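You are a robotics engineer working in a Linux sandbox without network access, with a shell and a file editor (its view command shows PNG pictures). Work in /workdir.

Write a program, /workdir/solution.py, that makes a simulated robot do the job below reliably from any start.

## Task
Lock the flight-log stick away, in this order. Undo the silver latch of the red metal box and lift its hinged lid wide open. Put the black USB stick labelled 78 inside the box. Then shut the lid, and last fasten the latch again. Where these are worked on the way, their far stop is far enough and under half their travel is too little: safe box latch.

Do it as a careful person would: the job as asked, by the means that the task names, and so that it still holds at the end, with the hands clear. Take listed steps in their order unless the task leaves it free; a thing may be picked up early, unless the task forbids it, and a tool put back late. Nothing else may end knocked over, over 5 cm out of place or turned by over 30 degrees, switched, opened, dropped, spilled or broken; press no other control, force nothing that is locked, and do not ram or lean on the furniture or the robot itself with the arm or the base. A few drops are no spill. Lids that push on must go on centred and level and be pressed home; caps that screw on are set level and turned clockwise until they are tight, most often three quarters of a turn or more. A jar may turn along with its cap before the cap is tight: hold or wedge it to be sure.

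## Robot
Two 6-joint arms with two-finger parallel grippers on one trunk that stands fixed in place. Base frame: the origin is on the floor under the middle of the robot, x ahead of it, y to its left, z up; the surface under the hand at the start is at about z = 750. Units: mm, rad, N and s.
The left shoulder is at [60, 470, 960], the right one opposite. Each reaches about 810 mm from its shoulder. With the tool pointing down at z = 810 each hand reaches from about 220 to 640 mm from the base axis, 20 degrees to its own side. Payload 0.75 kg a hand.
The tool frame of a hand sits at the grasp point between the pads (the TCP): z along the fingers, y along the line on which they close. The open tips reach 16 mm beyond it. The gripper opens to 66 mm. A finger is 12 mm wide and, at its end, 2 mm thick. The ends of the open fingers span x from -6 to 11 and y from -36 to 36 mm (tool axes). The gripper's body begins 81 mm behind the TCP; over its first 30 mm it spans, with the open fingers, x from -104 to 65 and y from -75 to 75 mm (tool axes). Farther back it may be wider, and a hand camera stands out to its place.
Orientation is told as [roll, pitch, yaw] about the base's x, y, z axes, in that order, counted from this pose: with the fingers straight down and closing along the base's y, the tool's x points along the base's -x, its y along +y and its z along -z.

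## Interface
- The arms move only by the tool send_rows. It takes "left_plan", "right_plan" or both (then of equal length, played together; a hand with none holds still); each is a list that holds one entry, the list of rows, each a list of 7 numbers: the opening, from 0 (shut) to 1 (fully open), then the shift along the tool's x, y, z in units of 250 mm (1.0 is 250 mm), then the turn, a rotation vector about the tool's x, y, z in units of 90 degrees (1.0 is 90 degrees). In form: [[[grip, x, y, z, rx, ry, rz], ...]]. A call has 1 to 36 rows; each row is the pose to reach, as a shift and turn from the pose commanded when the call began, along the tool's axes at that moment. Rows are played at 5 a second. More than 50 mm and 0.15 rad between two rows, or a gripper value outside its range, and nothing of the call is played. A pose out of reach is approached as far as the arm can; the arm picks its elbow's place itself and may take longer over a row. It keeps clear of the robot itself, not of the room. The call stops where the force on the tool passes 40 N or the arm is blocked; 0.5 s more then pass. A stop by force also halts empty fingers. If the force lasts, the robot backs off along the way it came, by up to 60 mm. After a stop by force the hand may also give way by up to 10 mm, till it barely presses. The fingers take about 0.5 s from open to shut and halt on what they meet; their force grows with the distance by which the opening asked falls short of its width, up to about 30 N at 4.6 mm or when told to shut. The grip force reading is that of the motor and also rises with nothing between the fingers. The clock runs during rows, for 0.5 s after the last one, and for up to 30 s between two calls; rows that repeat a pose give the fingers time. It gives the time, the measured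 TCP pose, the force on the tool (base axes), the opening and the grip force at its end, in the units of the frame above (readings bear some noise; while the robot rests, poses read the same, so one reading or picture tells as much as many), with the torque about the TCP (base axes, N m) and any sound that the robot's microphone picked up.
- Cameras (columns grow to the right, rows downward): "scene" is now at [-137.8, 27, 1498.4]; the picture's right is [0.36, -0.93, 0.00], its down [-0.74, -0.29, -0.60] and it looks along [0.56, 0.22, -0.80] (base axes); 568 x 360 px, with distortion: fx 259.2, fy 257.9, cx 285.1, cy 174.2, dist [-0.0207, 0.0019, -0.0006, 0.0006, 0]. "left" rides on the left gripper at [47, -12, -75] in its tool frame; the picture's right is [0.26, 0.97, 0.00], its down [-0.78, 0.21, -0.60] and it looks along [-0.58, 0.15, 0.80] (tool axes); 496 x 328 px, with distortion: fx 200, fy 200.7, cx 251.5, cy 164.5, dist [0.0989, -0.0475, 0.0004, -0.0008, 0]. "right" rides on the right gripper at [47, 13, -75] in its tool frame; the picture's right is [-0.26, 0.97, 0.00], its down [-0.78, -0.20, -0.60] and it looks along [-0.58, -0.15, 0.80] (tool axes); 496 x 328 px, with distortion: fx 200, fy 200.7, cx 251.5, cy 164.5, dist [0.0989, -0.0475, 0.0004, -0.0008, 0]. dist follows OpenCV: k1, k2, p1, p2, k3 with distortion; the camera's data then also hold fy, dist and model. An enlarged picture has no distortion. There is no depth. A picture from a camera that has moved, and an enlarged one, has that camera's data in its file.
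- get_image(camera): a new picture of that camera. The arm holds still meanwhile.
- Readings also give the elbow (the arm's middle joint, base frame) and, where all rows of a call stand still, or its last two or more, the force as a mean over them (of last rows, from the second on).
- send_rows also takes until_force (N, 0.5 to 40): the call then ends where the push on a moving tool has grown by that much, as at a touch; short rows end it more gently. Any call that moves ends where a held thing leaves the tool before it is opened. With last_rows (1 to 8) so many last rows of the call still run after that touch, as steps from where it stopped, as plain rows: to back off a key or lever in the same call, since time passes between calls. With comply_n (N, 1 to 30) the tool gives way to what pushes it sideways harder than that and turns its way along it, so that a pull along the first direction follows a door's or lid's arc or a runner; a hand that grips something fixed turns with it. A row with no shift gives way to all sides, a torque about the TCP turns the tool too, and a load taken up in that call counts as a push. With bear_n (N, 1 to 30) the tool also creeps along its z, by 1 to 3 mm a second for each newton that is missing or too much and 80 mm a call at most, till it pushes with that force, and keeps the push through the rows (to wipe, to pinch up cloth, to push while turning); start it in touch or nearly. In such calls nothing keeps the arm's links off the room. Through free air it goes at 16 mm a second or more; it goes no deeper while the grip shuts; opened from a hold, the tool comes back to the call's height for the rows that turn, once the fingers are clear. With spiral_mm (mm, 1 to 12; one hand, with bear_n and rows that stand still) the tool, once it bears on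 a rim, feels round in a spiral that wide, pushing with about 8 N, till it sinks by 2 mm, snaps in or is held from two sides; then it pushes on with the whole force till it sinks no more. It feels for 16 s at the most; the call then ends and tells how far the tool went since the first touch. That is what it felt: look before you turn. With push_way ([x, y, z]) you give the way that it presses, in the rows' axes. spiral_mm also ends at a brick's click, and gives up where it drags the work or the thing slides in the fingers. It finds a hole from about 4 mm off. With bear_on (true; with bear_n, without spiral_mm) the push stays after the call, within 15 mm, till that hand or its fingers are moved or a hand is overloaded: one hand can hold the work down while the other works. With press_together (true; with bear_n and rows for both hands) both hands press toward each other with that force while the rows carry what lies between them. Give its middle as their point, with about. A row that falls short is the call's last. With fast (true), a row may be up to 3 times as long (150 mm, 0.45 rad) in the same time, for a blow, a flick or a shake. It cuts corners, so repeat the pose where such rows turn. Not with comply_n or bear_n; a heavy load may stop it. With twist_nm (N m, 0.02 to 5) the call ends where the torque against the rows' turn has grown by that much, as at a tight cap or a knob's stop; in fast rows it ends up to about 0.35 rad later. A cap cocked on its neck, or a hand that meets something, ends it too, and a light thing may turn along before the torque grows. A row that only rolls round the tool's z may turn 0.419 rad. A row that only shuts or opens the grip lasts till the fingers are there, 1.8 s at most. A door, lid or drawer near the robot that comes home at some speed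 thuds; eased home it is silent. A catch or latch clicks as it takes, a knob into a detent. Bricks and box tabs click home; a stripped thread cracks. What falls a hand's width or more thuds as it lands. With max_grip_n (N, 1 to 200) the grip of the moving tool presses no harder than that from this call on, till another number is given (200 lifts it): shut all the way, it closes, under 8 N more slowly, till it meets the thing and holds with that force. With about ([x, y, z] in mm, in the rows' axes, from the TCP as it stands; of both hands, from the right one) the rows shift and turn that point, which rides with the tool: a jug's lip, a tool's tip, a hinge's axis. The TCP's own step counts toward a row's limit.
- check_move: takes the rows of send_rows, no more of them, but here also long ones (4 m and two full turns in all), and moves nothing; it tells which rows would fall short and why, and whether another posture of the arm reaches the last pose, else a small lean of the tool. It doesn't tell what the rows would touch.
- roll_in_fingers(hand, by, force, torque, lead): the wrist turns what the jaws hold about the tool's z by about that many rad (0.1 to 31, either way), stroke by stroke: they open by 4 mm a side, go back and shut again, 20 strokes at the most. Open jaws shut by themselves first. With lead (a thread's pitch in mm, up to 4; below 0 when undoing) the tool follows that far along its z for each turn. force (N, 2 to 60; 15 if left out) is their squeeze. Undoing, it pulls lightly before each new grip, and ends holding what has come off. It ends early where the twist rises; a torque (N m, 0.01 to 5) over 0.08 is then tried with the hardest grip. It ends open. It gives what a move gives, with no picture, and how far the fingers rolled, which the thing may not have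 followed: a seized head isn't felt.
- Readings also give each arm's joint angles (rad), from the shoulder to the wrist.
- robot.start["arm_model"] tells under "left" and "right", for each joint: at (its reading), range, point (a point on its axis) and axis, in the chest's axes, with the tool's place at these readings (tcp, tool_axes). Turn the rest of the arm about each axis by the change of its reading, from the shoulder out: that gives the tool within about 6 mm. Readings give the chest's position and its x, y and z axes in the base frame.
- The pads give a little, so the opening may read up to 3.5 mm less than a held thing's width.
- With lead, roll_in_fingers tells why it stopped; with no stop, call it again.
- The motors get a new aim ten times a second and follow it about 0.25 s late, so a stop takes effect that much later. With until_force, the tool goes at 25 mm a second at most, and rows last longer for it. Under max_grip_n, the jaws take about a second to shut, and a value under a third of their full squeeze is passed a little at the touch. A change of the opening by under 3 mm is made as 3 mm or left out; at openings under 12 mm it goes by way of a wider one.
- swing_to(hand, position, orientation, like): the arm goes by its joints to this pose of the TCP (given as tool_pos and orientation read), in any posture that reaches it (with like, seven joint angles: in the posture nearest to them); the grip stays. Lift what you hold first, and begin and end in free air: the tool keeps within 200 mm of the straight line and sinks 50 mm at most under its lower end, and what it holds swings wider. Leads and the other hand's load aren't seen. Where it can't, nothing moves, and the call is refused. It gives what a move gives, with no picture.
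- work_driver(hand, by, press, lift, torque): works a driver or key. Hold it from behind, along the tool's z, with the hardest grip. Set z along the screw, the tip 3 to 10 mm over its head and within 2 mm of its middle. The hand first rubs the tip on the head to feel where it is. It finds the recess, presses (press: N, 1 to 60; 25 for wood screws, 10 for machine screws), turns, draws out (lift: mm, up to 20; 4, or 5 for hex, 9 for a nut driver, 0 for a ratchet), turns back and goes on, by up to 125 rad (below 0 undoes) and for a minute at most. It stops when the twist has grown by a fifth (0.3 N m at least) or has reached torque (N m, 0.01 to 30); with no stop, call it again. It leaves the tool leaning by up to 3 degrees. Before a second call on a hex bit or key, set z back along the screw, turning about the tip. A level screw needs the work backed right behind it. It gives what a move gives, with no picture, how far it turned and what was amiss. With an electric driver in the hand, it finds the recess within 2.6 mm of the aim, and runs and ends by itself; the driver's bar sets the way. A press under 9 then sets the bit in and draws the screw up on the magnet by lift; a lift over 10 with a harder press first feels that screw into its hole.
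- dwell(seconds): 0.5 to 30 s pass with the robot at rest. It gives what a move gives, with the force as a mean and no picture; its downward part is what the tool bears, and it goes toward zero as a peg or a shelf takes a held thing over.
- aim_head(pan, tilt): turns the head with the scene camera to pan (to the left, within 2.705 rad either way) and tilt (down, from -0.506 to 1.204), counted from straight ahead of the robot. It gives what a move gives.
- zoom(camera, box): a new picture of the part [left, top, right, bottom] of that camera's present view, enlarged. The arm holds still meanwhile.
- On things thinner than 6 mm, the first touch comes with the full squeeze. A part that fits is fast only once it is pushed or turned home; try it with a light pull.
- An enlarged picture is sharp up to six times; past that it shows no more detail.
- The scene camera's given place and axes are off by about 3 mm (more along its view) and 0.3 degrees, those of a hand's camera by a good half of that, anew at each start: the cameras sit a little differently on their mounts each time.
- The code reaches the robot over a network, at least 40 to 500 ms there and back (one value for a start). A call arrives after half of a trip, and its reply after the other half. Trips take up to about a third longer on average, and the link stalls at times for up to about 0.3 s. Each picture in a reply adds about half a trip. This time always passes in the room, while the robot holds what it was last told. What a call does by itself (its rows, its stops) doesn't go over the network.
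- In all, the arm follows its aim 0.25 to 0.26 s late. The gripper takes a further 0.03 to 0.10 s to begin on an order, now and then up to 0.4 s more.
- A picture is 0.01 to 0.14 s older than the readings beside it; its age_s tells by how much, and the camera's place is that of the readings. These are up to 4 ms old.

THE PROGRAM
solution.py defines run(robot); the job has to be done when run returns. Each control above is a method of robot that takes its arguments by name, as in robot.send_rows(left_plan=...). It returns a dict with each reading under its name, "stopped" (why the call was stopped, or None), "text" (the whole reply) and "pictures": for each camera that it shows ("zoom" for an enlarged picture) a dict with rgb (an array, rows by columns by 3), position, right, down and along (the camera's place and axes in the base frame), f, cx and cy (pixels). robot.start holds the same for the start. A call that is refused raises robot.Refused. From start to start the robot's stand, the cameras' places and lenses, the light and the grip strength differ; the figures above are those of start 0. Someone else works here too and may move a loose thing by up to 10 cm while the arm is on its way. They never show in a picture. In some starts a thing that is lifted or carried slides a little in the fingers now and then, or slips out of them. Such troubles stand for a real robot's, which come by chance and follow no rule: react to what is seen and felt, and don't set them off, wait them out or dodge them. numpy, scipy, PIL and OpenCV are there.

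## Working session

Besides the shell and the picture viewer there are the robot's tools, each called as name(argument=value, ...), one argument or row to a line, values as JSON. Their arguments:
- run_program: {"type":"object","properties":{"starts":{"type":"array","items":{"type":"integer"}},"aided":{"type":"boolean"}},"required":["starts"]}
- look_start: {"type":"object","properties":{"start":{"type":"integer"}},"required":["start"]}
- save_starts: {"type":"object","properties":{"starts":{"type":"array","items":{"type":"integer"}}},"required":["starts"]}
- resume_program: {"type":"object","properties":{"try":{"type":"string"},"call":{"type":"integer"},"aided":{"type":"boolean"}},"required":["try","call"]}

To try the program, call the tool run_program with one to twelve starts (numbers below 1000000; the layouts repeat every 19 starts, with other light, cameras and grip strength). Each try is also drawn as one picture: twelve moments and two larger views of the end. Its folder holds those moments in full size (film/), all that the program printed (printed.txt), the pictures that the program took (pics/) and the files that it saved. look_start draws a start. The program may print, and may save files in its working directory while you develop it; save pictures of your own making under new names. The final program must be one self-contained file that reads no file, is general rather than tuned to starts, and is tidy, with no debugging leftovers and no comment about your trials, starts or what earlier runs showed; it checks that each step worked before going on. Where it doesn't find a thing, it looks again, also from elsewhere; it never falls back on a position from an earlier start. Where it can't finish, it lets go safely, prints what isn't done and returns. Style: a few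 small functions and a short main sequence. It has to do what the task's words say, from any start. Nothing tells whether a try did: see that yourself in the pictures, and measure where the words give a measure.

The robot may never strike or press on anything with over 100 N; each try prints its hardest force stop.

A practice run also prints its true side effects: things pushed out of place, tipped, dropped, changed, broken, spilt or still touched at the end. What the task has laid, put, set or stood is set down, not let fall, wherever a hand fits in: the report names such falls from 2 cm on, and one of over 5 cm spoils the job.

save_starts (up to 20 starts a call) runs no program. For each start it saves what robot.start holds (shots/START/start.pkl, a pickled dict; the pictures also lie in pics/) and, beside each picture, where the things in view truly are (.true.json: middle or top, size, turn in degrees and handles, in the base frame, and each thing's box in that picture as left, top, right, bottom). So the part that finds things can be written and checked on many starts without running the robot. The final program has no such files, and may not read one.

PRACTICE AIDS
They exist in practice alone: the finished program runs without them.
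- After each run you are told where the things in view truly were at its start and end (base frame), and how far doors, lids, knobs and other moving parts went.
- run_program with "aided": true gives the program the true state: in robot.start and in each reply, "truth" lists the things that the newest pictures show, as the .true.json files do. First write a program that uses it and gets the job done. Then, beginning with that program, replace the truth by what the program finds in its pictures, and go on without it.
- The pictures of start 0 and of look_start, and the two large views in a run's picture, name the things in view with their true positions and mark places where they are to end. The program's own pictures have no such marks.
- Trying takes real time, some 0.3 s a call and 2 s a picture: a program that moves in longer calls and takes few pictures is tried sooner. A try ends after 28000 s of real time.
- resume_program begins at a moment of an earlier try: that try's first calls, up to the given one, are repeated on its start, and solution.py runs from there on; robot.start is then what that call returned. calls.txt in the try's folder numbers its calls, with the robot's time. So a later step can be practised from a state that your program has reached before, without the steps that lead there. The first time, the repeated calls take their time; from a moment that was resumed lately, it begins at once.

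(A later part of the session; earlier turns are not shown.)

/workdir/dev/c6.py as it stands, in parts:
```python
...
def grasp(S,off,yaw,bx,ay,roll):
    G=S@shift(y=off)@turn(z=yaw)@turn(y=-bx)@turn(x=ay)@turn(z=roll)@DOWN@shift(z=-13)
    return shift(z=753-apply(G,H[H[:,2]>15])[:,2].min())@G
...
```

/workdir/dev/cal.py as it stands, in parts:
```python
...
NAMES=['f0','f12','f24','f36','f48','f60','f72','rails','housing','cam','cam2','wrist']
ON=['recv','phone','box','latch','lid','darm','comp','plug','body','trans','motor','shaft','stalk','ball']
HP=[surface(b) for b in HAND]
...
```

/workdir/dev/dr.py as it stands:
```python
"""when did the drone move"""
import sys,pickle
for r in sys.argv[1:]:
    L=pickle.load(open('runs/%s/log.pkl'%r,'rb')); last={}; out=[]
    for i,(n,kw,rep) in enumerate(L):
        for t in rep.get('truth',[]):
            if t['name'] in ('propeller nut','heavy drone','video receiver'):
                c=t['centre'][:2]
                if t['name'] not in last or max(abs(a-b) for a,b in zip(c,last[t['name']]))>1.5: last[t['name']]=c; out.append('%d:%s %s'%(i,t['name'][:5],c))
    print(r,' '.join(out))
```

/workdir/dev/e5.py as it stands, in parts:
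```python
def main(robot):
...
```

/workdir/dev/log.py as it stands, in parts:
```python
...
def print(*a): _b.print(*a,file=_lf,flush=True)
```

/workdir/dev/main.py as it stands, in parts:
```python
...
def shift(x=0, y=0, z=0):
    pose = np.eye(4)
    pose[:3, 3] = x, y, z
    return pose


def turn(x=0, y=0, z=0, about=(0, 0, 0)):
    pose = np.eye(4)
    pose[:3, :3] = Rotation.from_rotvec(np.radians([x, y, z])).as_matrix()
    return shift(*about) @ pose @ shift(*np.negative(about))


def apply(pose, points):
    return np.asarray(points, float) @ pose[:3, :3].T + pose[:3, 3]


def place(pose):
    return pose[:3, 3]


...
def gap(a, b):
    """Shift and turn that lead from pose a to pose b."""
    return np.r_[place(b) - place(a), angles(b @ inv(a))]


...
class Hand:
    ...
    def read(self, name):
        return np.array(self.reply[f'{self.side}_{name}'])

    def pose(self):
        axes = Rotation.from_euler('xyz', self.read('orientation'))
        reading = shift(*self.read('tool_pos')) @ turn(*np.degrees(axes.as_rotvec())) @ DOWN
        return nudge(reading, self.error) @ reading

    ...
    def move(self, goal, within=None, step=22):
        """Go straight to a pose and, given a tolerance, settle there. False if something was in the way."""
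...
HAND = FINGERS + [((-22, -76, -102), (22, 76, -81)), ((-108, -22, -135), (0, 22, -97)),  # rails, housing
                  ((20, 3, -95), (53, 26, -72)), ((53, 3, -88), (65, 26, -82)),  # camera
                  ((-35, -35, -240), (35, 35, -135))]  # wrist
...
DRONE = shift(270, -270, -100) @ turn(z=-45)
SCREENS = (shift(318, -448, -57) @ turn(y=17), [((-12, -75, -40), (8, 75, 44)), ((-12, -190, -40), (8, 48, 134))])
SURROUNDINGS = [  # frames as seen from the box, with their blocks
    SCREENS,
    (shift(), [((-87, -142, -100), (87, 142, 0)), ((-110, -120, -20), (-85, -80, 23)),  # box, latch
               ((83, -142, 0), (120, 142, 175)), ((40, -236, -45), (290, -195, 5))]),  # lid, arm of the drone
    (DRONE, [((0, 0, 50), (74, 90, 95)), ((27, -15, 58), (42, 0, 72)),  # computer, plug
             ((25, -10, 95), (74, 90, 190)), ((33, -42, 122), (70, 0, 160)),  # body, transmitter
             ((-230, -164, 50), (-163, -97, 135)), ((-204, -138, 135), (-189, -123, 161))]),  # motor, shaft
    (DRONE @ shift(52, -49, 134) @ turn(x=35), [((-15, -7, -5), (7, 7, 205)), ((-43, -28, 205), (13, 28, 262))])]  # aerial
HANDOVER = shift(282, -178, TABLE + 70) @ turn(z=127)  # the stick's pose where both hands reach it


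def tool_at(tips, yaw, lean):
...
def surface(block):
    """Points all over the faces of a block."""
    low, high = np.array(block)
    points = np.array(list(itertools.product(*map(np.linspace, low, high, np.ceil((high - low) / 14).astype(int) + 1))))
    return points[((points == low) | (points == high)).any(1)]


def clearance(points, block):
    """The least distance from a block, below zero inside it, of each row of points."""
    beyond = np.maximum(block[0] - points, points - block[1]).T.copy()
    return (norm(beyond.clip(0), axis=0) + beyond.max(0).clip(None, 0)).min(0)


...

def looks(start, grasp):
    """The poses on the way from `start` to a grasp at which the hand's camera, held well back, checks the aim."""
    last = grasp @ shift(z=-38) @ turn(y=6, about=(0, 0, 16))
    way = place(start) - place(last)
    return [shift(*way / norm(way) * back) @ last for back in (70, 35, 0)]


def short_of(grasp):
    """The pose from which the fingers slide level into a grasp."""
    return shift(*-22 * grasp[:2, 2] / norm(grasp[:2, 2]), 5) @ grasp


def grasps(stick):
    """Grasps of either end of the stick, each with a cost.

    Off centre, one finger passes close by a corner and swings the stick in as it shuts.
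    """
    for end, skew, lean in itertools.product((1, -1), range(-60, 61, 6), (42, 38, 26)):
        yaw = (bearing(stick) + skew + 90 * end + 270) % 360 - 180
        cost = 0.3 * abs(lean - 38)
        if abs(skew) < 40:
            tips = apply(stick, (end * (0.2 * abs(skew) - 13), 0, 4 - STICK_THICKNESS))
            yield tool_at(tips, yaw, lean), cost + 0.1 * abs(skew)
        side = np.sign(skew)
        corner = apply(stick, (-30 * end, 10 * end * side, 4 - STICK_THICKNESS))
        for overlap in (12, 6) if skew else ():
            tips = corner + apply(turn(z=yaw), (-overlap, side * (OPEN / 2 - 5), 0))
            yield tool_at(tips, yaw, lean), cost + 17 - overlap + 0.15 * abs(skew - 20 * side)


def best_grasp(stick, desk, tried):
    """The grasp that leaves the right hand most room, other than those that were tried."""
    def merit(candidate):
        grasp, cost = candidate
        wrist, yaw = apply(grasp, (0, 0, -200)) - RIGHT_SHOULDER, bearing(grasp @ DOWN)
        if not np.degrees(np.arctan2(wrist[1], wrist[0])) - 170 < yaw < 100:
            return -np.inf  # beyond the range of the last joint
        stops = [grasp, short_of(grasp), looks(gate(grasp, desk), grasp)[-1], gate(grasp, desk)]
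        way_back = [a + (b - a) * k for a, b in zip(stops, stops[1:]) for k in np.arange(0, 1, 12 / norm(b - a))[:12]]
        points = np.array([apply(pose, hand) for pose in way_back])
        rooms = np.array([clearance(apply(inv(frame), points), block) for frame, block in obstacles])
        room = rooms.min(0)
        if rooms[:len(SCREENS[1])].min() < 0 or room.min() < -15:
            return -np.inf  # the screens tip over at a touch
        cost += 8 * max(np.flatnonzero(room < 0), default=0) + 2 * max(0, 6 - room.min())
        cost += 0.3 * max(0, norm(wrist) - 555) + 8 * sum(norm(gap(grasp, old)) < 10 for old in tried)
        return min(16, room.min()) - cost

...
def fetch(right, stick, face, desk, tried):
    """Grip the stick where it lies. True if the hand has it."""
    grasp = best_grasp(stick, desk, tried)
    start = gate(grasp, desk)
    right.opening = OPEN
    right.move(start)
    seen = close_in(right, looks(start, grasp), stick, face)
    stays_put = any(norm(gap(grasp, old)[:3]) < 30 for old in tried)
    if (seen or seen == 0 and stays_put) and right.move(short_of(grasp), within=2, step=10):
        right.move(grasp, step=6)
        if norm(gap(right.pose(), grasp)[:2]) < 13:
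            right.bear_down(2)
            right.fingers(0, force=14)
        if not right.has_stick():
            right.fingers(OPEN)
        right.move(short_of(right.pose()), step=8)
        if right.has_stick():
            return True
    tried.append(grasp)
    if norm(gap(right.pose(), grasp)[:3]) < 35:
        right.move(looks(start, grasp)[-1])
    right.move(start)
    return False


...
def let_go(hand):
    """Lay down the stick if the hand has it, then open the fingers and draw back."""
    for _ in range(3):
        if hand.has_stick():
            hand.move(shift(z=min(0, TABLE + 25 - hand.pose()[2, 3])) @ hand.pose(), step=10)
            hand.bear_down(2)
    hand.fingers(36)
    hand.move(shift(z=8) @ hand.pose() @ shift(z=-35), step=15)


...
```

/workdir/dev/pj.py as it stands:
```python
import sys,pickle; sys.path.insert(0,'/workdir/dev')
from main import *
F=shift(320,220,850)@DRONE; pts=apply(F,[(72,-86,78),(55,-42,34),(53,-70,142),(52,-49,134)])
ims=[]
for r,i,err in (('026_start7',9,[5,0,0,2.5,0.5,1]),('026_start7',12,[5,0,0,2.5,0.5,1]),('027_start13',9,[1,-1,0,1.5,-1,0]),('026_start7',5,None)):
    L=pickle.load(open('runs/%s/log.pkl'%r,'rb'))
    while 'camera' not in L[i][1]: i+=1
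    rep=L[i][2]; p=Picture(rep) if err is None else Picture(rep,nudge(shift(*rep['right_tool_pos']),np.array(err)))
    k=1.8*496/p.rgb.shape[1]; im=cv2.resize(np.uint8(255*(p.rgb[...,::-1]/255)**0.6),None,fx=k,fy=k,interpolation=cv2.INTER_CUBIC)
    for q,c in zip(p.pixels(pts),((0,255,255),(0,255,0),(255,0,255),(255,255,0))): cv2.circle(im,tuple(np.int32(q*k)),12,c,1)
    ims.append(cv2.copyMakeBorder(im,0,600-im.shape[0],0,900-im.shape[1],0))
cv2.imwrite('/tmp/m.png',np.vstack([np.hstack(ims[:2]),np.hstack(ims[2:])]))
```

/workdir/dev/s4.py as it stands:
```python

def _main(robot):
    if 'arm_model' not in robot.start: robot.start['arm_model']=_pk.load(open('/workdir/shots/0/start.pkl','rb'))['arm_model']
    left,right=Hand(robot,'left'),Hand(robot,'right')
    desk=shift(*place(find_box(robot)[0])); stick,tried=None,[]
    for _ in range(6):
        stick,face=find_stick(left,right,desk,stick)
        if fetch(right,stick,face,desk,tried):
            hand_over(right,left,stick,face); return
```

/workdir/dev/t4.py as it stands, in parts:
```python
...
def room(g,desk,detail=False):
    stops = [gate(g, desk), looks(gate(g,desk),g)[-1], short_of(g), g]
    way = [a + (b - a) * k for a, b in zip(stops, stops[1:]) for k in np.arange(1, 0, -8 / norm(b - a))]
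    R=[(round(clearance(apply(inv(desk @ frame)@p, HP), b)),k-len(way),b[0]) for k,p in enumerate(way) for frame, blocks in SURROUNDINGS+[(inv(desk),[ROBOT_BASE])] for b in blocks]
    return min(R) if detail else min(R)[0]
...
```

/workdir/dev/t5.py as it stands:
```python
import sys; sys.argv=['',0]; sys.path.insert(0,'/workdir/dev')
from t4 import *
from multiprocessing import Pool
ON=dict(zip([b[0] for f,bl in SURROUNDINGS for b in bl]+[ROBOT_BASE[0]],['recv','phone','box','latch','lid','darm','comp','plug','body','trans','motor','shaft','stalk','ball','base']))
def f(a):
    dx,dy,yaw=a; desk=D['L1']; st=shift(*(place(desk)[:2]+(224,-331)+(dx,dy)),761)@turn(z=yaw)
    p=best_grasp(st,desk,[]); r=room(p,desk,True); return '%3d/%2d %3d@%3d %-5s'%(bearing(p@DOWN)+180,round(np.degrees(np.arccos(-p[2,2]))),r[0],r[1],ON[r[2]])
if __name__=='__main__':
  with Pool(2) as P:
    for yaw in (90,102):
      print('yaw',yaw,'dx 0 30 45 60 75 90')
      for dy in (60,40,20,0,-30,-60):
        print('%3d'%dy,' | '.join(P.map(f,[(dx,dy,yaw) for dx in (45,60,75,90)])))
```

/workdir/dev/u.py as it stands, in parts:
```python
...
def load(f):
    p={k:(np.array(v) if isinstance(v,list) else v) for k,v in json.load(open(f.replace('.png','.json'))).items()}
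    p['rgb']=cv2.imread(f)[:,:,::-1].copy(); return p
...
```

View /tmp/m.png

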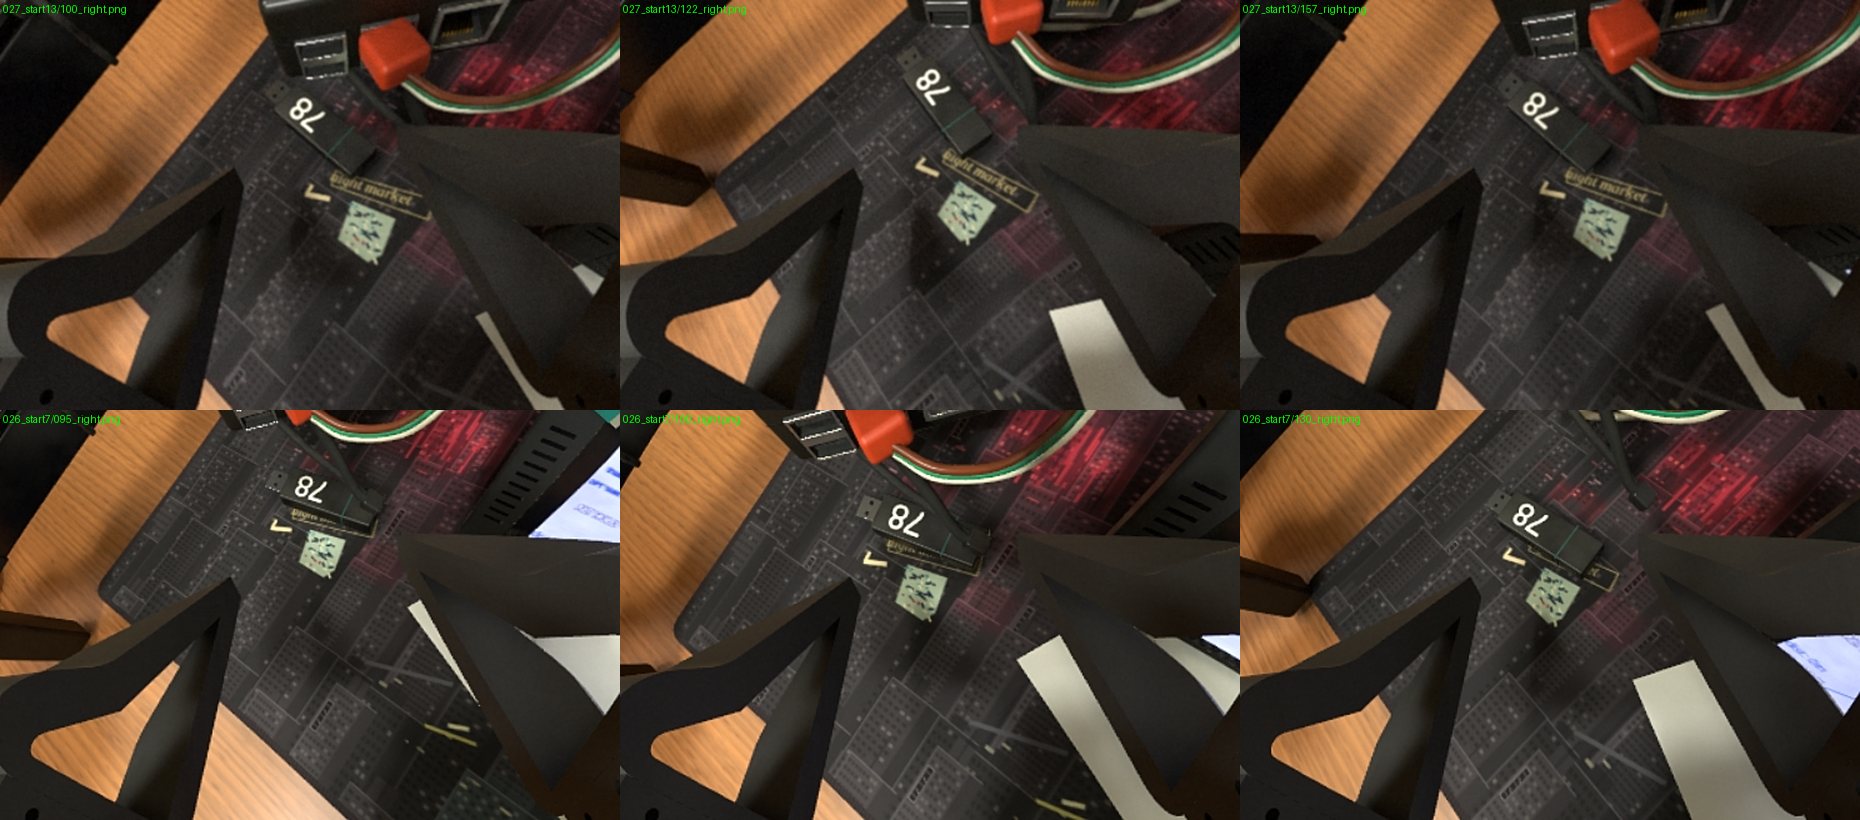

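```bash
cd /workdir; sed -i "s/nudge(shift(\*rep\['right_tool_pos'\])/nudge(shift(*L[i-1][2]['right_tool_pos'])/" dev/pj.py; python3 dev/pj.py && python3 -c "
import cv2; im=cv2.imread('/tmp/m.png'); cv2.imwrite('/tmp/m.png',cv2.resize(im,None,fx=.85,fy=.85,interpolation=cv2.INTER_AREA))"
```

```text
(no output)
```

View /tmp/m.png

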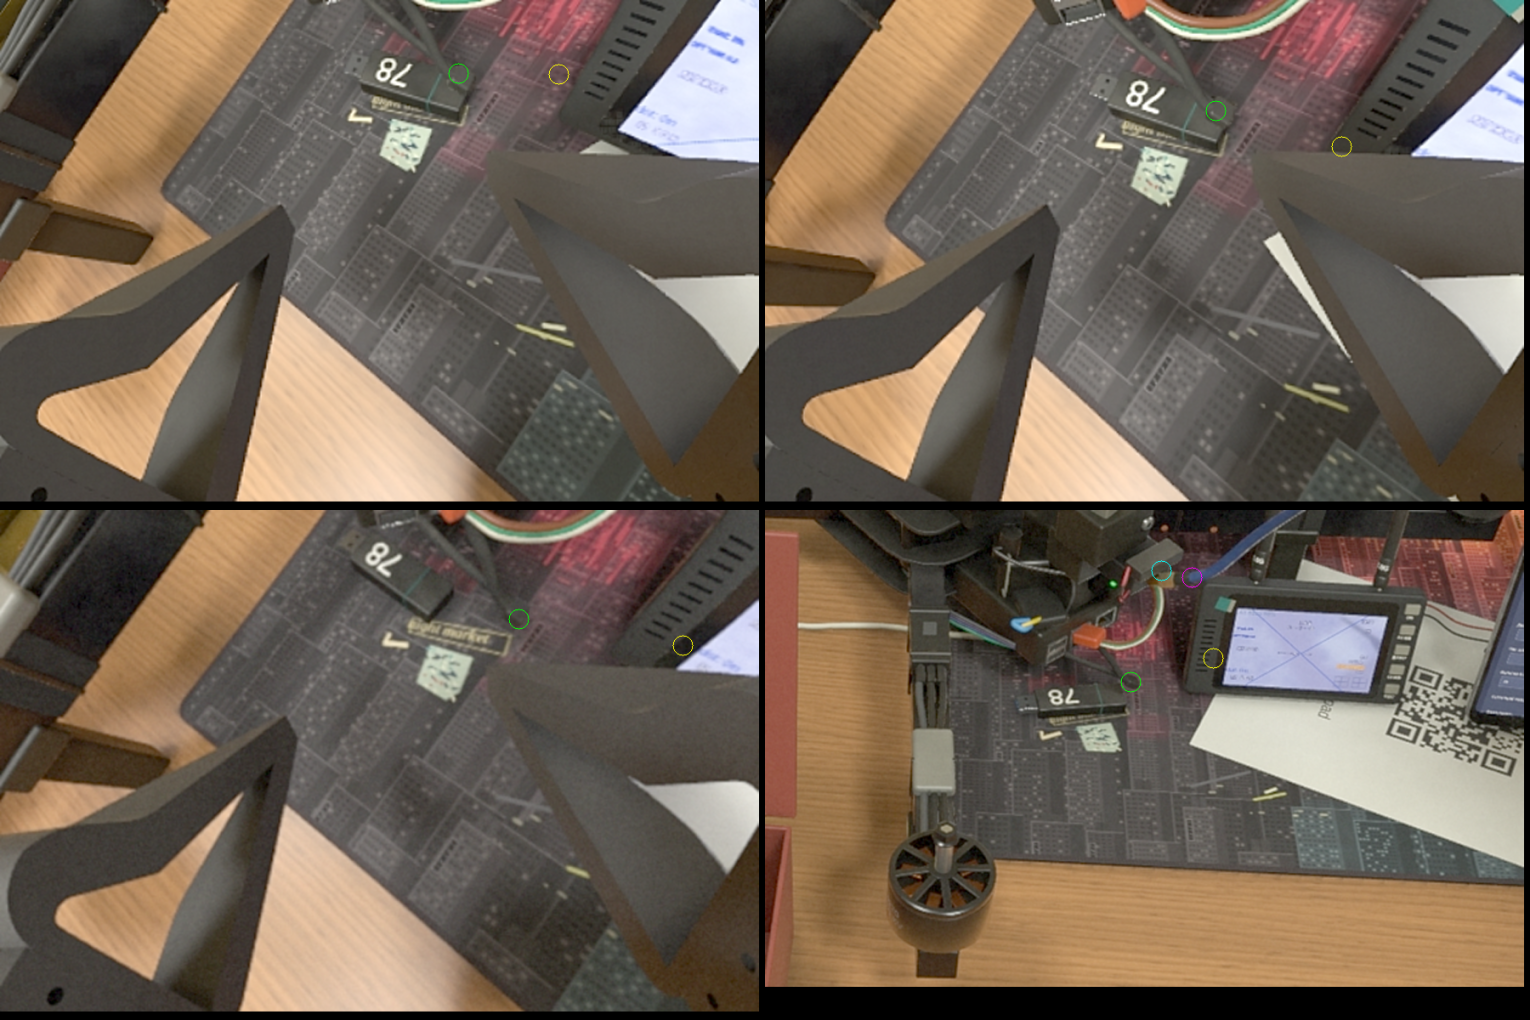

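```bash
cd /workdir; cat > dev/vox3.py <<'E'
import sys,pickle; sys.path.insert(0,'/workdir/dev')
from main import *
from scipy.optimize import minimize
np.set_printoptions(suppress=True,linewidth=200,precision=0)
O=[o for o in pickle.load(open('/tmp/poses.pkl','rb')) if not o[0].startswith(('017','018'))]
def dense(block):
    low,high=np.array(block); p=np.array(list(itertools.product(*map(np.linspace,low,high,np.ceil((high-low)/6).astype(int)+1)))); return p[((p==low)|(p==high)).any(1)]
H=np.vstack([dense(b) for b in HAND[-3:-1]]+[surface(b) for b in HAND[4:8]]); P=np.array([apply(o[2],H) for o in O])
C=np.array([(o[3]>=2 or o[4] and norm(o[5])>8) and o[:2]!=('024_start7',18) for o in O]); S=np.array([o[4] for o in O])
def dist(x): return clearance(apply(inv(shift(*x[:3])@turn(x=x[5])),P),np.array([(-x[3],-x[4],0),(x[3],x[4],200)]))
def res(x):
    d=dist(x); return np.where(C,np.where(d>0,d/np.where(S,2,1),d),d.clip(None,0))
for x0 in ((53,-70,125,15,15,30),(53,-50,110,15,20,30),(53,-60,120,15,20,0)):
    r=least_squares(res,x0,loss='soft_l1',f_scale=3,diff_step=0.02); print(r.x,'cost %.0f'%r.cost)
    d=dist(r.x); print(' contacts',d[C]); print(' worst free',[(O[k][0][:3],O[k][1],round(d[k])) for k in np.argsort(d+100*C)[:8]])
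E
python3 dev/vox3.py
```

```text
[ 16. -68. 114. 214.   0.  41.] cost 0
 contacts [ 0.  1.  0.  0. -0. -0. -0. -0.  1. -0. -0. -0.  0.  0. -0.  1. -0.  0.  0.  0.  0.  0.]
 worst free [('016', 34, 0), ('023', 76, 0), ('027', 11, 0), ('025', 73, 0), ('027', 81, 0), ('021', 25, 0), ('023', 71, 0), ('023', 49, 0)]
[ 48.  64. 105.   0.  89.  67.] cost 0
 contacts [-0.  0.  0. -0.  0. -0.  0.  0.  0. -0. -0.  0.  0.  0. -0. -0.  0.  0.  0. -0.  0.  0.]
 worst free [('027', 78, 0), ('026', 23, 0), ('027', 81, 0), ('024', 45, 0), ('020', 79, 0), ('016', 30, 0), ('016', 75, 0), ('026', 27, 0)]
[ 52. -50. 124.  10.  29. -22.] cost 151
 contacts [ 0.  7. 20.  2.  2.  2.  3.  4.  7. -5. -4.  4. -5.  4.  1.  8.  5.  5.  6. -6.  2. -6.]
 worst free [('025', 95, -5), ('025', 99, -4), ('027', 52, -4), ('027', 98, -3), ('027', 38, -2), ('023', 75, -2), ('024', 14, 0), ('024', 42, 0)]
```

```bash
cd /workdir; python3 - <<'E'
src=open('dev/vox3.py').read().split('for x0 in')[0]; exec(src)
for o,c in zip(O,C):
    a=apply(o[2],(65,26,-84))
    if c or (a[1]>-80 and a[0]>20): print('C' if c else ' ','S' if o[4] else ' ',o[0][:3],o[1],a,'F',o[6],'ez %.0f'%o[5][2],'mv %.0f'%o[3])
for x0 in ((53,-70,125,15,15,30),(53,-50,110,15,20,30),(53,-60,120,15,20,0),(53,-60,100,20,20,20)):
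    r=least_squares(res,x0,loss='soft_l1',f_scale=3,diff_step=0.02,bounds=((30,-100,60,8,8,-5),(80,0,160,40,50,45))); print(r.x,'cost %.0f'%r.cost)
    d=dist(r.x); print(' contacts',d[C]); print(' worst free',[(O[k][0][:3],O[k][1],round(d[k])) for k in np.argsort(d+100*C)[:8]])
E
```

```text
C   016 13 [ 49. -75. 211.] F [-27. -23.   4.] ez 22 mv 13
    016 55 [ 36. -64. 143.] F [-16. -10.   6.] ez -1 mv 0
    016 56 [ 35. -57. 134.] F [-18. -10.   6.] ez -0 mv 0
    016 79 [ 38. -67. 143.] F [-19. -11.   4.] ez -1 mv 0
    016 80 [ 33. -61. 133.] F [-19. -11.   5.] ez -1 mv 0
    023 49 [ 38. -78. 180.] F [-16.  -9.   4.] ez 12 mv 0
    023 50 [ 38. -78. 169.] F [-8. -5.  5.] ez 0 mv 0
    023 53 [ 36. -65. 151.] F [-14.  -9.   7.] ez -1 mv 0
    023 56 [ 36. -61. 128.] F [-14.  -8.   8.] ez -0 mv 0
C S 023 57 [ 36. -62. 124.] F [11.  6. -3.] ez 1 mv 4
    023 58 [ 37. -62. 124.] F [-9. -4.  7.] ez 0 mv 0
    023 59 [ 38. -62. 123.] F [-5. -3.  4.] ez -2 mv 0
    023 60 [ 38. -62. 123.] F [5. 3. 0.] ez 0 mv 0
    023 75 [ 31. -69. 182.] F [-14. -11.   3.] ez 14 mv 0
    023 76 [ 28. -69. 169.] F [2. 0. 4.] ez 0 mv 0
    023 79 [ 26. -57. 151.] F [-16. -10.   6.] ez -1 mv 0
    023 82 [ 28. -51. 129.] F [-14.  -8.   6.] ez -0 mv 0
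C S 023 83 [ 22. -43. 121.] F [20. 12. -4.] ez -2 mv 2
    023 84 [ 24. -44. 122.] F [0. 2. 6.] ez 1 mv 0
    023 85 [ 25. -44. 121.] F [-8. -4.  5.] ez -0 mv 0
    023 86 [ 27. -67. 122.] F [16. 11. -7.] ez -5 mv 0
    024 14 [ 83. -49. 151.] F [-20.  -9.   6.] ez -0 mv 0
    024 15 [ 86. -48. 152.] F [-22.  -8.   5.] ez -0 mv 0
    024 18 [ 84. -42. 150.] F [-21.  -9.  18.] ez 21 mv 0
    024 19 [ 85. -47. 150.] F [17.  9.  1.] ez -3 mv 0
C   024 35 [ 64. -76. 144.] F [-30. -15.   6.] ez -8 mv 16
C   024 36 [ 64. -75. 144.] F [-32. -17.  -1.] ez -8 mv 2
C   024 37 [ 63. -76. 145.] F [ -8.  -5. -10.] ez -7 mv 2
    024 38 [ 64. -76. 145.] F [ 12.   4. -15.] ez -7 mv 0
C   024 41 [ 62. -79. 142.] F [-33. -20.   3.] ez 13 mv 7
    024 42 [ 60. -77. 140.] F [-22. -13.   4.] ez 11 mv 1
    024 43 [ 57. -79. 133.] F [6. 2. 4.] ez 4 mv 0
  S 024 45 [ 56. -61. 123.] F [-3. -2.  1.] ez -1 mv 0
    024 46 [ 57. -61. 123.] F [-14.  -9.  12.] ez 0 mv 0
    024 47 [ 59. -61. 119.] F [-1.  1.  1.] ez -4 mv 0
    025 13 [ 31. -70. 173.] F [-14.  -8.   5.] ez 10 mv 0
    025 14 [ 31. -69. 165.] F [-3. -3.  5.] ez 2 mv 0
    025 15 [ 30. -72. 158.] F [3. 3. 2.] ez -4 mv 0
    025 16 [ 32. -69. 163.] F [-7. -4. -1.] ez 0 mv 0
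C S 025 19 [ 38. -54. 164.] F [-3. -2.  4.] ez 12 mv 1
    025 32 [ 34. -71. 174.] F [-15.  -8.   4.] ez 12 mv 0
    025 33 [ 32. -70. 163.] F [-14.  -8.   4.] ez 1 mv 0
C S 025 36 [ 34. -60. 144.] F [16. 11. -7.] ez -8 mv 12
C   025 53 [ 44. -54. 154.] F [-30. -16.  11.] ez 2 mv 4
C S 025 56 [ 42. -54. 157.] F [7. 6. 2.] ez 28 mv 3
    025 73 [ 37. -58. 150.] F [-16. -10.   5.] ez -3 mv 0
    025 74 [ 38. -56. 152.] F [-17. -10.   6.] ez -0 mv 0
C S 025 77 [ 37. -54. 145.] F [5. 4. 0.] ez 16 mv 3
    025 78 [ 38. -62. 149.] F [16. 11. -9.] ez -3 mv 0
    025 95 [ 45. -59. 151.] F [-16. -10.   5.] ez -1 mv 0
C S 025 98 [ 43. -55. 147.] F [-6. -4.  5.] ez 18 mv 0
    025 99 [ 44. -60. 146.] F [ 19.  11. -10.] ez -6 mv 0
    026 14 [ 67. -78. 146.] F [-19.  -9.  10.] ez -3 mv 1
    026 15 [ 67. -77. 146.] F [-24. -12.   9.] ez -4 mv 0
C   026 16 [ 66. -78. 147.] F [-9. -5. -7.] ez -2 mv 2
C   026 19 [ 54. -78. 136.] F [-31. -18.   6.] ez 7 mv 21
C S 026 22 [ 54. -75. 124.] F [ 4.  2. -2.] ez 1 mv 8
    026 23 [ 54. -74. 124.] F [-13.  -8.   5.] ez -0 mv 0
    026 24 [ 54. -72. 126.] F [-3.  0.  5.] ez 2 mv 0
    026 25 [ 54. -72. 126.] F [-11.  -6.   3.] ez -0 mv 0
    026 48 [ 43. -64. 125.] F [-18.  -9.   7.] ez 1 mv 0
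    026 49 [ 43. -63. 124.] F [-12.  -8.   9.] ez -0 mv 0
    026 50 [ 40. -61. 124.] F [-4. -2.  6.] ez -0 mv 0
C   027 14 [ 36. -62. 153.] F [-27. -15.  17.] ez 4 mv 11
C   027 15 [ 36. -62. 152.] F [-25. -14.  20.] ez 3 mv 3
    027 16 [ 34. -64. 150.] F [-1.  2.  6.] ez 1 mv 1
C S 027 19 [ 35. -64. 149.] F [ 9.  5. -4.] ez 21 mv 8
    027 20 [ 41. -70. 164.] F [ 14.   8. -11.] ez 14 mv 0
    027 34 [ 49. -74. 150.] F [-13.  -8.   6.] ez 0 mv 0
C S 027 37 [ 48. -61. 139.] F [2. 0. 3.] ez 11 mv 0
    027 38 [ 52. -73. 159.] F [ 17.   9. -10.] ez 10 mv 0
  S 027 52 [ 51. -68. 153.] F [-7. -5.  5.] ez 4 mv 1
    027 65 [ 38. -62. 153.] F [-13.  -7.   6.] ez -0 mv 0
C S 027 68 [ 39. -56. 152.] F [4. 1. 2.] ez 23 mv 0
    027 81 [ 48. -77. 149.] F [-13.  -6.   6.] ez -0 mv 0
C S 027 84 [ 48. -62. 139.] F [5. 3. 3.] ez 11 mv 0
    027 85 [ 50. -75. 160.] F [17.  9. -9.] ez 10 mv 0
  S 027 98 [ 51. -69. 152.] F [-4. -4.  4.] ez 3 mv 0
    020 77 [ 47. -77. 124.] F [-17.  -7.   6.] ez -0 mv 0
    020 78 [ 48. -76. 122.] F [-16.  -7.   9.] ez -2 mv 0
    020 79 [ 50. -74. 122.] F [-8. -2.  6.] ez -0 mv 0
    020 70 [ 45. -76. 123.] F [-19.  -9.   6.] ez -2 mv 0
    020 71 [ 46. -76. 121.] F [-20. -10.  11.] ez -2 mv 0
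    020 72 [ 47. -74. 121.] F [ 2. -2.  6.] ez -0 mv 0
    020 73 [ 45. -75. 127.] F [-16.  -9.   6.] ez 2 mv 0
    020 74 [ 45. -75. 123.] F [-14.  -8.  10.] ez -4 mv 0
    020 75 [ 44. -73. 123.] F [-9. -5.  8.] ez 0 mv 0
    020 73 [ 45. -77. 124.] F [-18.  -7.   6.] ez -1 mv 0
    020 74 [ 45. -77. 115.] F [-16.  -6.   7.] ez -9 mv 0
    020 75 [ 45. -75. 114.] F [-6. -4.  5.] ez -0 mv 0
[ 52. -64. 145.  13.  10.  14.] cost 220
 contacts [-9. 18. 29.  1.  1.  1.  5.  0.  5. -7. -7.  1. -3.  2.  8. 16.  2.  2.  3.  2. -2.  2.]
 worst free [('027', 52, -7), ('027', 98, -6), ('025', 95, -5), ('027', 38, -5), ('027', 85, -3), ('025', 99, -3), ('024', 14, -3), ('027', 20, -2)]
[ 58. -39. 114.   8.  23.  22.] cost 148
 contacts [-8. 14. 18. -1. -1. -1.  3. -6.  9. -3. -2.  5.  0. -0.  4.  6.  1.  1.  5.  0. -0. -0.]
 worst free [('024', 46, -6), ('024', 45, -5), ('024', 47, -5), ('024', 14, -5), ('024', 18, -4), ('024', 19, -3), ('027', 38, -2), ('027', 98, -2)]
[ 53. -55. 126.  10.  19.  -3.] cost 161
 contacts [-1.  7. 21.  2.  1.  2.  4.  4.  8. -4. -3.  4. -4.  3.  3.  4.  6.  6.  7. -5.  3. -6.]
 worst free [('027', 52, -6), ('027', 98, -5), ('025', 95, -4), ('025', 99, -4), ('024', 14, -2), ('021', 12, -1), ('027', 38, -1), ('024', 18, -1)]
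[ 57. -49. 110.   8.  18.  11.] cost 146
 contacts [-4. 12. 13. -0. -1.  0.  3. -6.  7. -1. -3.  7. -0.  1.  4.  3. -1. -0.  3. -1. -0. -2.]
 worst free [('024', 46, -8), ('024', 45, -8), ('024', 47, -7), ('023', 75, -6), ('024', 14, -4), ('027', 98, -3), ('027', 52, -3), ('024', 18, -2)]
```

```bash
cd /workdir; python3 - <<'E'
s=open('dev/main.py').read()
def rep(a,b):
    global s
    assert s.count(a)==1,(s.count(a),a)
    s=s.replace(a,b)
a=s.index("    (DRONE, [((0, 0, 50)"); b=s.index("HANDOVER =")
s=s[:a]+"""    (DRONE, [((0, 0, 50), (74, 90, 95)), ((27, -15, 58), (42, 0, 72)),  # computer, plug
             ((25, -10, 95), (74, 90, 190)), ((33, -42, 126), (70, 0, 160)),  # body, transmitter
             ((43, -75, 124), (63, -42, 146)),  # socket of the aerial
             ((-230, -164, 50), (-163, -97, 135)), ((-204, -138, 135), (-189, -123, 161))]),  # motor, shaft
    (DRONE @ shift(55, -42, 34) @ turn(z=135) @ turn(y=-15), [((-7, -12, -6), (60, 6, 6))]),  # strut
    (DRONE @ shift(53, -70, 142) @ turn(x=31), [((-13, -8, -5), (8, 8, 190)), ((-44, -28, 188), (12, 28, 244))])]  # aerial
"""+s[b:]
a=s.index("def looks("); b=s.index("def grasps(")
s=s[:a]+'''def short_of(grasp):
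    """The pose from which the fingers slide level into a grasp."""
    return shift(*-45 * grasp[:2, 2] / norm(grasp[:2, 2]), 8) @ grasp


def looks(start, grasp):
    """The poses on the way from `start` to a grasp at which the hand's camera, tipped up, checks the aim."""
    last = shift(z=22) @ short_of(grasp) @ turn(y=8, about=(0, 0, 16))
    way = place(start) - place(last)
    return [shift(*way / norm(way) * back) @ last for back in (50, 25, 0)]


'''+s[b:]
rep("""        if rooms[:len(SCREENS[1])].min() < 0 or room.min() < -15:
            return -np.inf  # the screens tip over at a touch
""","""        if rooms[:len(SCREENS[1])].min() < 0 or room[4:].min() < -6:
            return -np.inf  # the screens tip over at a touch; other things may be met only in the last, slow slide
""")
rep("""        right.move(grasp, step=6)
""","""        for _ in range(3):
            if right.move(grasp, step=6):
                break
""")
rep("        right.move(short_of(right.pose()), step=8)","        right.move(short_of(right.pose()), step=10)")
rep("    if norm(gap(right.pose(), grasp)[:3]) < 35:","    if norm(gap(right.pose(), grasp)[:3]) < 58:")
open('dev/main.py','w').write(s)
for f in ('dev/t5.py','dev/cal.py'):
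    s=open(f).read(); s=s.replace("'trans','motor','shaft','stalk'","'trans','sock','motor','shaft','strut','stalk'"); open(f,'w').write(s)
s=open('dev/t5.py').read()
s=s.replace("    p=best_grasp(st,desk,[]); r=room(p,desk,True);","    try: p=best_grasp(st,desk,[])\n    except Failed: return '        ---          '\n    r=room(p,desk,True); n=max(k for k in range(0,60,3) if k==0 or room1(shift(*-k*p[:2,2]/norm(p[:2,2]))@p,desk)<0);")
s=s.replace("'%3d/%2d %3d@%3d %-5s'%(","'%3d/%2d %3d %-5s p%2d'%(").replace("r[0],r[1],ON[r[2]])","r[0],ON[r[2]],n)").replace("(45,60,75,90)","(-30,0,20,40,60,80)").replace("'dx 0 30 45 60 75 90'","'dx -30 0 20 40 60 80'").replace("(90,102)","(90,)").replace("(60,40,20,0,-30,-60)","(85,60,40,20,0,-30,-60)")
s=s.replace("def f(a):","def room1(p,desk): return min(clearance(apply(inv(desk@fr)@p,HP),b) for fr,bl in SURROUNDINGS for b in bl)\ndef f(a):")
open('dev/t5.py','w').write(s)
E
export OMP_NUM_THREADS=1 OPENBLAS_NUM_THREADS=1; time python3 dev/t5.py
```

```text
yaw 90 dx -30 0 20 40 60 80
 85  72/42  14 sock  p 0 |  65/42   9 strut p 0 |  60/42   4 strut p 0 |  54/38  -6 darm  p30 |  48/42  -6 strut p48 |  48/42 -13 comp  p57
 60  78/42  15 sock  p 0 |  54/42  17 strut p 0 |  48/42   8 strut p 0 |  54/42  -5 strut p21 |  48/42  -7 stalk p51 |         ---          
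 40  90/42  16 sock  p 0 |  54/38  15 strut p 0 |  48/42   7 strut p 0 |  48/38  -6 strut p18 |  65/42  -7 sock  p39 |         ---          
 20  90/38  17 sock  p 0 |  72/38  17 stalk p 0 |  48/38   5 stalk p 0 |  72/42  -5 strut p15 |  60/42  -6 strut p27 |         ---          
  0  90/38  26 stalk p 0 |  60/42  16 sock  p 0 |  72/42   6 sock  p 0 |  78/42   4 sock  p 0 |  42/42  -4 sock  p12 |         ---          
-30  90/38  40 stalk p 0 |  83/38  21 phone p 0 |  72/38  16 recv  p 0 |  72/38   9 recv  p 0 |         ---           |         ---          
-60  90/38  41 phone p 0 |  83/38  21 phone p 0 |  72/38  16 phone p 0 |  72/38   9 phone p 0 |         ---           |         ---          
real	1m5.238s
user	1m29.643s
sys	0m38.546s
```

```bash
cd /workdir; sed -i 's/room\[4:\].min() < -6/room[4:].min() < -4/' dev/main.py; cat dev/main.py dev/dbg.py dev/s4.py > solution.py
```

```text
(no output)
```

resume_program(
  try="011_start13",
  call=65,
  aided=true,
)

```text
start 13: the program crashed; ended at 88 s after 5 calls; force stops 0; side effects: none; picture: runs/028_start13/film.png
truly, at the start (base frame, mm): safe box latch middle [227.0, 130.0, 861.0], turned to 0.0 degrees (shut 0.0, open 90.0); safe box lid middle [318.0, 220.0, 853.0], turned to -0.0 degrees (shut 0.0, open 100.0); usb stick middle [544.0, -105.0, 758.0], turned -4.0 degrees; aisle side propeller middle [551.0, -490.0, 870.0], turned -90.0 degrees; aisle side small motor middle [557.0, -506.0, 857.0], turned to 0.0 degrees (shut 0.0, open 360.0); battery safe box middle [309.0, 220.0, 802.0], turned -90.0 degrees; propeller nut middle [359.0, -3.0, 907.0], turned -90.0 degrees
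truly, at the end (base frame, mm): safe box latch middle [222.0, 126.0, 861.0], turned to 90.0 degrees (shut 0.0, open 90.0); safe box lid middle [427.0, 221.0, 938.0], turned to 100.0 degrees (shut 0.0, open 100.0); usb stick middle [606.0, -45.0, 758.0], turned -4.0 degrees; battery safe box top [321.0, 221.0, 753.0], turned -90.0 degrees; aisle side propeller middle [551.0, -490.0, 870.0], turned -90.0 degrees; aisle side small motor middle [557.0, -506.0, 857.0], turned to 0.0 degrees (shut 0.0, open 360.0); battery safe box middle [310.0, 221.0, 802.0], turned -90.0 degrees; microfibre cloth middle [303.0, 648.0, 753.0], its own corners [[189.0, 744.0, 753.0], [204.0, 540.0, 753.0], [410.0, 555.0, 753.0], [394.0, 759.0, 754.0]], 100% lying open; blue parts tray middle [495.0, 370.0, 759.0], turned -90.0 degrees
truly, parts that move: safe box latch turns from 0 (shut) to 90 (open) degrees: 0 at the start, 0 to 90 on the way, 90 at the end; safe box lid turns from 0 (shut) to 100 (open) degrees: -0 at the start, -0 to 100 on the way, 100 at the end; aisle side small motor turns from 0 (shut) to 360 (open) degrees: 0 at the start, 0 to 0 on the way, 0 at the end
Traceback (most recent call last):
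  File "solution.py", line 747, in run
    try: (globals().get('_main') or _run)(robot)
         ~~~~~~~~~~~~~~~~~~~~~~~~~~~~~~~~^^^^^^^
  File "solution.py", line 756, in _main
    if fetch(right,stick,face,desk,tried):
       ~~~~~^^^^^^^^^^^^^^^^^^^^^^^^^^^^^
  File "solution.py", line 723, in g
    t=_t.process_time(); r=f(*a,**k); _p('   ',name,*show(r,*a,**k),'(%.1fs)'%(_t.process_time()-t)); return r
                           ~^^^^^^^^
  File "solution.py", line 558, in fetch
    grasp = best_grasp(stick, desk, tried)
  File "solution.py", line 723, in g
    t=_t.process_time(); r=f(*a,**k); _p('   ',name,*show(r,*a,**k),'(%.1fs)'%(_t.process_time()-t)); return r
                           ~^^^^^^^^
  File "solution.py", line 522, in best_grasp
    raise Failed('the stick lies where the hand cannot get at it')
<run_path>.Failed: the stick lies where the hand cannot get at it
```

resume_program(
  try="011_start7",
  call=66,
  aided=true,
)

```text
start 7: the program ran to its end; ended at 169 s after 65 calls; force stops 1, the hardest at 40 N; side effects: usb stick is still touched; picture: runs/029_start7/film.png
truly, at the start (base frame, mm): safe box latch middle [227.0, 130.0, 861.0], turned to 0.0 degrees (shut 0.0, open 90.0); safe box lid middle [318.0, 220.0, 853.0], turned to -0.0 degrees (shut 0.0, open 100.0); usb stick middle [544.0, -105.0, 758.0], turned -4.0 degrees; battery safe box middle [309.0, 220.0, 802.0], turned -90.0 degrees; aisle side propeller middle [551.0, -490.0, 870.0], turned -90.0 degrees; aisle side small motor middle [557.0, -506.0, 857.0], turned to 0.0 degrees (shut 0.0, open 360.0); blue parts tray middle [495.0, 370.0, 759.0], turned -90.0 degrees; propeller nut middle [359.0, -3.0, 907.0], turned -90.0 degrees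; yellow parts tray middle [495.0, 230.0, 759.0], turned -90.0 degrees
truly, at the end (base frame, mm): safe box latch middle [219.0, 124.0, 861.0], turned to 90.0 degrees (shut 0.0, open 90.0); safe box lid middle [424.0, 220.0, 938.0], turned to 100.0 degrees (shut 0.0, open 100.0); usb stick middle [257.0, -160.0, 823.0], turned 40.0 degrees; aisle side heavy motor middle [362.0, -1.0, 862.0], turned to 0.0 degrees (shut 0.0, open 360.0); aisle side propeller middle [551.0, -490.0, 870.0], turned -90.0 degrees; phone middle [630.0, -376.0, 828.0], turned -93.0 degrees; receiver search button middle [636.0, -290.0, 811.0], slid to -0.0 (shut 0.0, open 1.0); receiver band button middle [631.0, -290.0, 798.0], slid to -0.0 (shut 0.0, open 1.0); receiver channel button middle [627.0, -290.0, 784.0], slid to -0.0 (shut 0.0, open 1.0); receiver record button middle [623.0, -290.0, 771.0], slid to -0.0 (shut 0.0, open 1.0); marker sheet middle [617.0, -337.0, 753.0], its own corners [[577.0, -160.0, 753.0], [463.0, -434.0, 753.0], [657.0, -515.0, 753.0], [771.0, -240.0, 753.0]], 100% lying open; inner whip aerial middle [662.0, -269.0, 875.0], turned to -0.0 degrees (shut 0.0, open 75.0); video receiver middle [638.0, -228.0, 793.0], turned -89.0 degrees; outer whip aerial middle [661.0, -192.0, 877.0], turned to -0.0 degrees (shut 0.0, open 75.0); phone stand middle [665.0, -378.0, 784.0], turned to 44.0 degrees (shut 0.0, open 44.0); battery safe box middle [307.0, 219.0, 802.0], turned -90.0 degrees
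truly, parts that move: safe box latch turns from 0 (shut) to 90 (open) degrees: 0 at the start, 0 to 90 on the way, 90 at the end; safe box lid turns from 0 (shut) to 100 (open) degrees: -0 at the start, -0 to 100 on the way, 100 at the end; aisle side small motor turns from 0 (shut) to 360 (open) degrees: 0 at the start, 0 to 0 on the way, -0 at the end; aisle side heavy motor turns from 0 (shut) to 360 (open) degrees: -0 at the start, -0 to -0 on the way, 0 at the end; receiver search button slides from 0 (shut) to 1 (open) mm: -0 at the start, -0 to -0 on the way, -0 at the end; receiver band button slides from 0 (shut) to 1 (open) mm: -0 at the start, -0 to -0 on the way, -0 at the end; receiver power button slides from 0 (shut) to 1 (open) mm: -0 at the start, -0 to -0 on the way, -0 at the end; receiver channel button slides from 0 (shut) to 1 (open) mm: -0 at the start, -0 to -0 on the way, -0 at the end
```

```bash
cd /workdir; grep -v "fit \[" runs/029_start7/log.txt | cut -c1-125 | head -60;  python3 dev/dr.py 029_start7
```

```text
  1       TRUE safe box latch 90
  1       TRUE safe box lid 100
  1       TRUE usb stick ([603.0, -82.0, 758.0], 11.0, 90)
  1       TRUE battery safe box ([307.0, 219.0, 802.0], -90.0, 0)
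  3     find_box [319.5 218.6 850.    0.4] lid 100.0 (0.2s)
  5     find_face lab [607.7 -89.3 761.  102.1] (1.0s)
  5     best_grasp [607.  -93.3 756. ] in stick [-3.8  1.6 -5. ] head 48 lean 42 (2.0s)
  6 r 88.5 n25 [ 302. -254.  905.] e [ 2.1 -2.5  5.3] 1.9 F [ 4 -1  2] w 66.0 
  7 r 91.7 n12 [ 525. -159.  809.] e [-0.7 -4.7 -3.9] 1.0 F [-12  -7   6] w 66.0 
  8 r 92.7 n2 [ 525. -154.  812.] e [-0.5  0.2 -1.2] 0.3 F [-6 -5  1] w 66.0 
 10     find_face lab [594.2 -95.1 761.  103.1] (0.2s)
 10     true_up [11.8 -1.3  2.6  2.4  0.2  0.7] (0.0s)
 11 r 93.9 n2 [ 548. -144.  807.] e [0.7 1.6 2.8] 0.3 F [-12  -8   6] w 66.0 
 12 r 94.9 n2 [ 548. -145.  804.] e [ 0.6  0.1 -0.7] 0.4 F [3 1 3] w 66.0 
 14     find_face lab [608.6 -89.3 761.  101.9] (0.1s)
 14     true_up [11.8 -1.2  1.4  2.7  0.3  0.9] (0.0s)
 15 r 96.2 n2 [ 568. -138.  796.] e [-0.9 -1.9 -0.2] 0.5 F [-11  -7   8] w 66.0 
 17     find_face lab [611.4 -88.  761.  101.7] (0.1s)
 17     true_up [ 8.3 -0.5 -1.8  2.8 -1.5  0.5] (0.0s)
 17     close_in 3 (0.5s)
 18 r 97.4 n2 [ 571. -133.  776.] e [1.  1.9 0.5] 0.9 F [-15  -7   7] w 66.0 
 19 r 98.4 n2 [ 568. -134.  773.] e [-2.2  0.5 -2.6] 1.1 F [-4 -2 -6] w 66.0 
 20 r 99.5 n2 [ 572. -135.  781.] e [ 2.6 -0.4  4.7] 0.8 F [ 11   5 -10] w 66.0 
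 21 r 100.5 n2 [ 567. -137.  769.] e [-2.8 -2.  -6.6] 1.0 F [-15  -8   6] w 66.0 
 22 r 101.5 n2 [ 573. -134.  804.] e [4.6 2.1 7.4] 1.2 F [ 13   7 -12] w 66.0 
 23 r 105.7 n15 [ 292. -252.  884.] e [ -7.2  -0.8 -15.5] 1.2 F [ 2  6 -4] w 66.0 
 23     fetch False (2.6s)
 24 r 106.9 n3 [ 292. -250.  942.] e [-0.3  2.4  1.6] 0.6 F [  1   0 -11] w 66.0 
 25 r 112.5 n25 [ 277. -451. 1116.] e [-2.8 -1.5 -4.3] 1.1 F [  1   0 -10] w 66.0 
 27     find_face lab [607.6 -89.3 761.  101.9] (1.0s)
 27     best_grasp [606.8 -93.3 756. ] in stick [-3.8  1.6 -5. ] head 48 lean 42 (2.0s)
 28 r 121.2 n25 [ 305. -255.  900.] e [ 6.  -3.4  0.1] 1.3 F [ 4 -1  6] w 66.0 
 29 r 124.2 n12 [ 524. -155.  811.] e [-1.3 -0.3 -2.1] 0.5 F [-10  -7   8] w 66.0 
 31     find_face lab [608.  -88.3 761.  101.7] (0.1s)
 31     true_up [10.9 -1.1 -0.2  2.8  0.5  0.9] (0.0s)
 32 r 125.4 n2 [ 546. -145.  805.] e [-0.3  0.2  0.3] 0.2 F [-11  -8   8] w 66.0 
 34     find_face lab [606.7 -90.1 761.  101.8] (0.1s)
 34     true_up [11.9 -1.1  1.9  2.6  1.3  1. ] (0.0s)
 35 r 126.7 n2 [ 569. -137.  796.] e [ 0.8 -0.9 -0.2] 0.3 F [-10  -8  10] w 66.0 
 37     find_face lab [608.7 -89.2 761.  102. ] (0.2s)
 37     true_up [10.6 -0.7  1.1  2.5  0.6  0.8] (0.0s)
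 37     close_in 3 (0.5s)
 38 r 128.0 n2 [ 572. -134.  777.] e [2.1 0.9 1.1] 0.8 F [-13  -6   8] w 66.0 
 39 r 129.1 n2 [ 568. -133.  775.] e [-1.4  1.6 -0.9] 0.9 F [ 9  4 -6] w 66.0 
 40 r 130.2 n2 [ 571. -134.  779.] e [1.1 0.2 2.8] 0.6 F [ 14   6 -11] w 66.0 
 41 r 131.2 n2 [ 568. -135.  773.] e [-1.6 -0.3 -2.6] 0.4 F [-8 -4  7] w 66.0 
 42 r 133.6 n8 [ 601. -105.  771.] e [ 1.4 -3.6  2.9] 0.2 F [15  8 -1] w 66.0 stopped in row 8 (right hand): the force on the
 43 r 134.5 n2 [ 601. -104.  771.] e [ 1.7 -2.6  3.2] 0.8 F [-4 -5  3] w 66.0 
 44 r 136.2 n5 [ 603. -103.  771.] e [ 1.6  1.1 -0.4] 0.9 F [-23 -16  14] w 66.0 
 45       TRUE usb stick ([634.0, -76.0, 758.0], -40.0, 90)
 45 r 141.7 n3 [ 610. -108.  771.] e [ 6.7 -5.6  0.2] 1.1 F [-17 -14  10] w 20.0 
 46       TRUE usb stick ([595.0, -99.0, 764.0], -39.0, 91)
 46 r 143.3 n5 [ 571. -134.  775.] e [-7.2  6.1 -4.1] 1.2 F [ 15   8 -11] w 19.8 
 46     fetch True (2.7s)
 47       TRUE usb stick ([579.0, -113.0, 785.0], -39.0, 90)
 47 r 144.3 n2 [ 556. -150.  797.] e [-1.4 -0.1 -0.1] 0.2 F [ 13   6 -10] w 19.8 
 48       TRUE usb stick ([319.0, -248.0, 801.0], 39.0, 92)
 48 r 147.9 n15 [ 356. -287.  805.] e [ -0.4   0.  -11.7] 0.4 F [ 12   4 -10] w 19.8 
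 49       TRUE usb stick ([319.0, -249.0, 813.0], 40.0, 92)
 49 r 148.8 n2 [ 356. -288.  817.] e [-0.5 -0.7 -0.1] 0.4 F [-4 -2 -9] w 19.8 
029_start7 6:prope [359.0, -3.0] 6:video [638.0, -228.0] 7:heavy [720.0, 25.0] 42:heavy [723.0, 28.0] 42:prope [362.0, -1.0]
```

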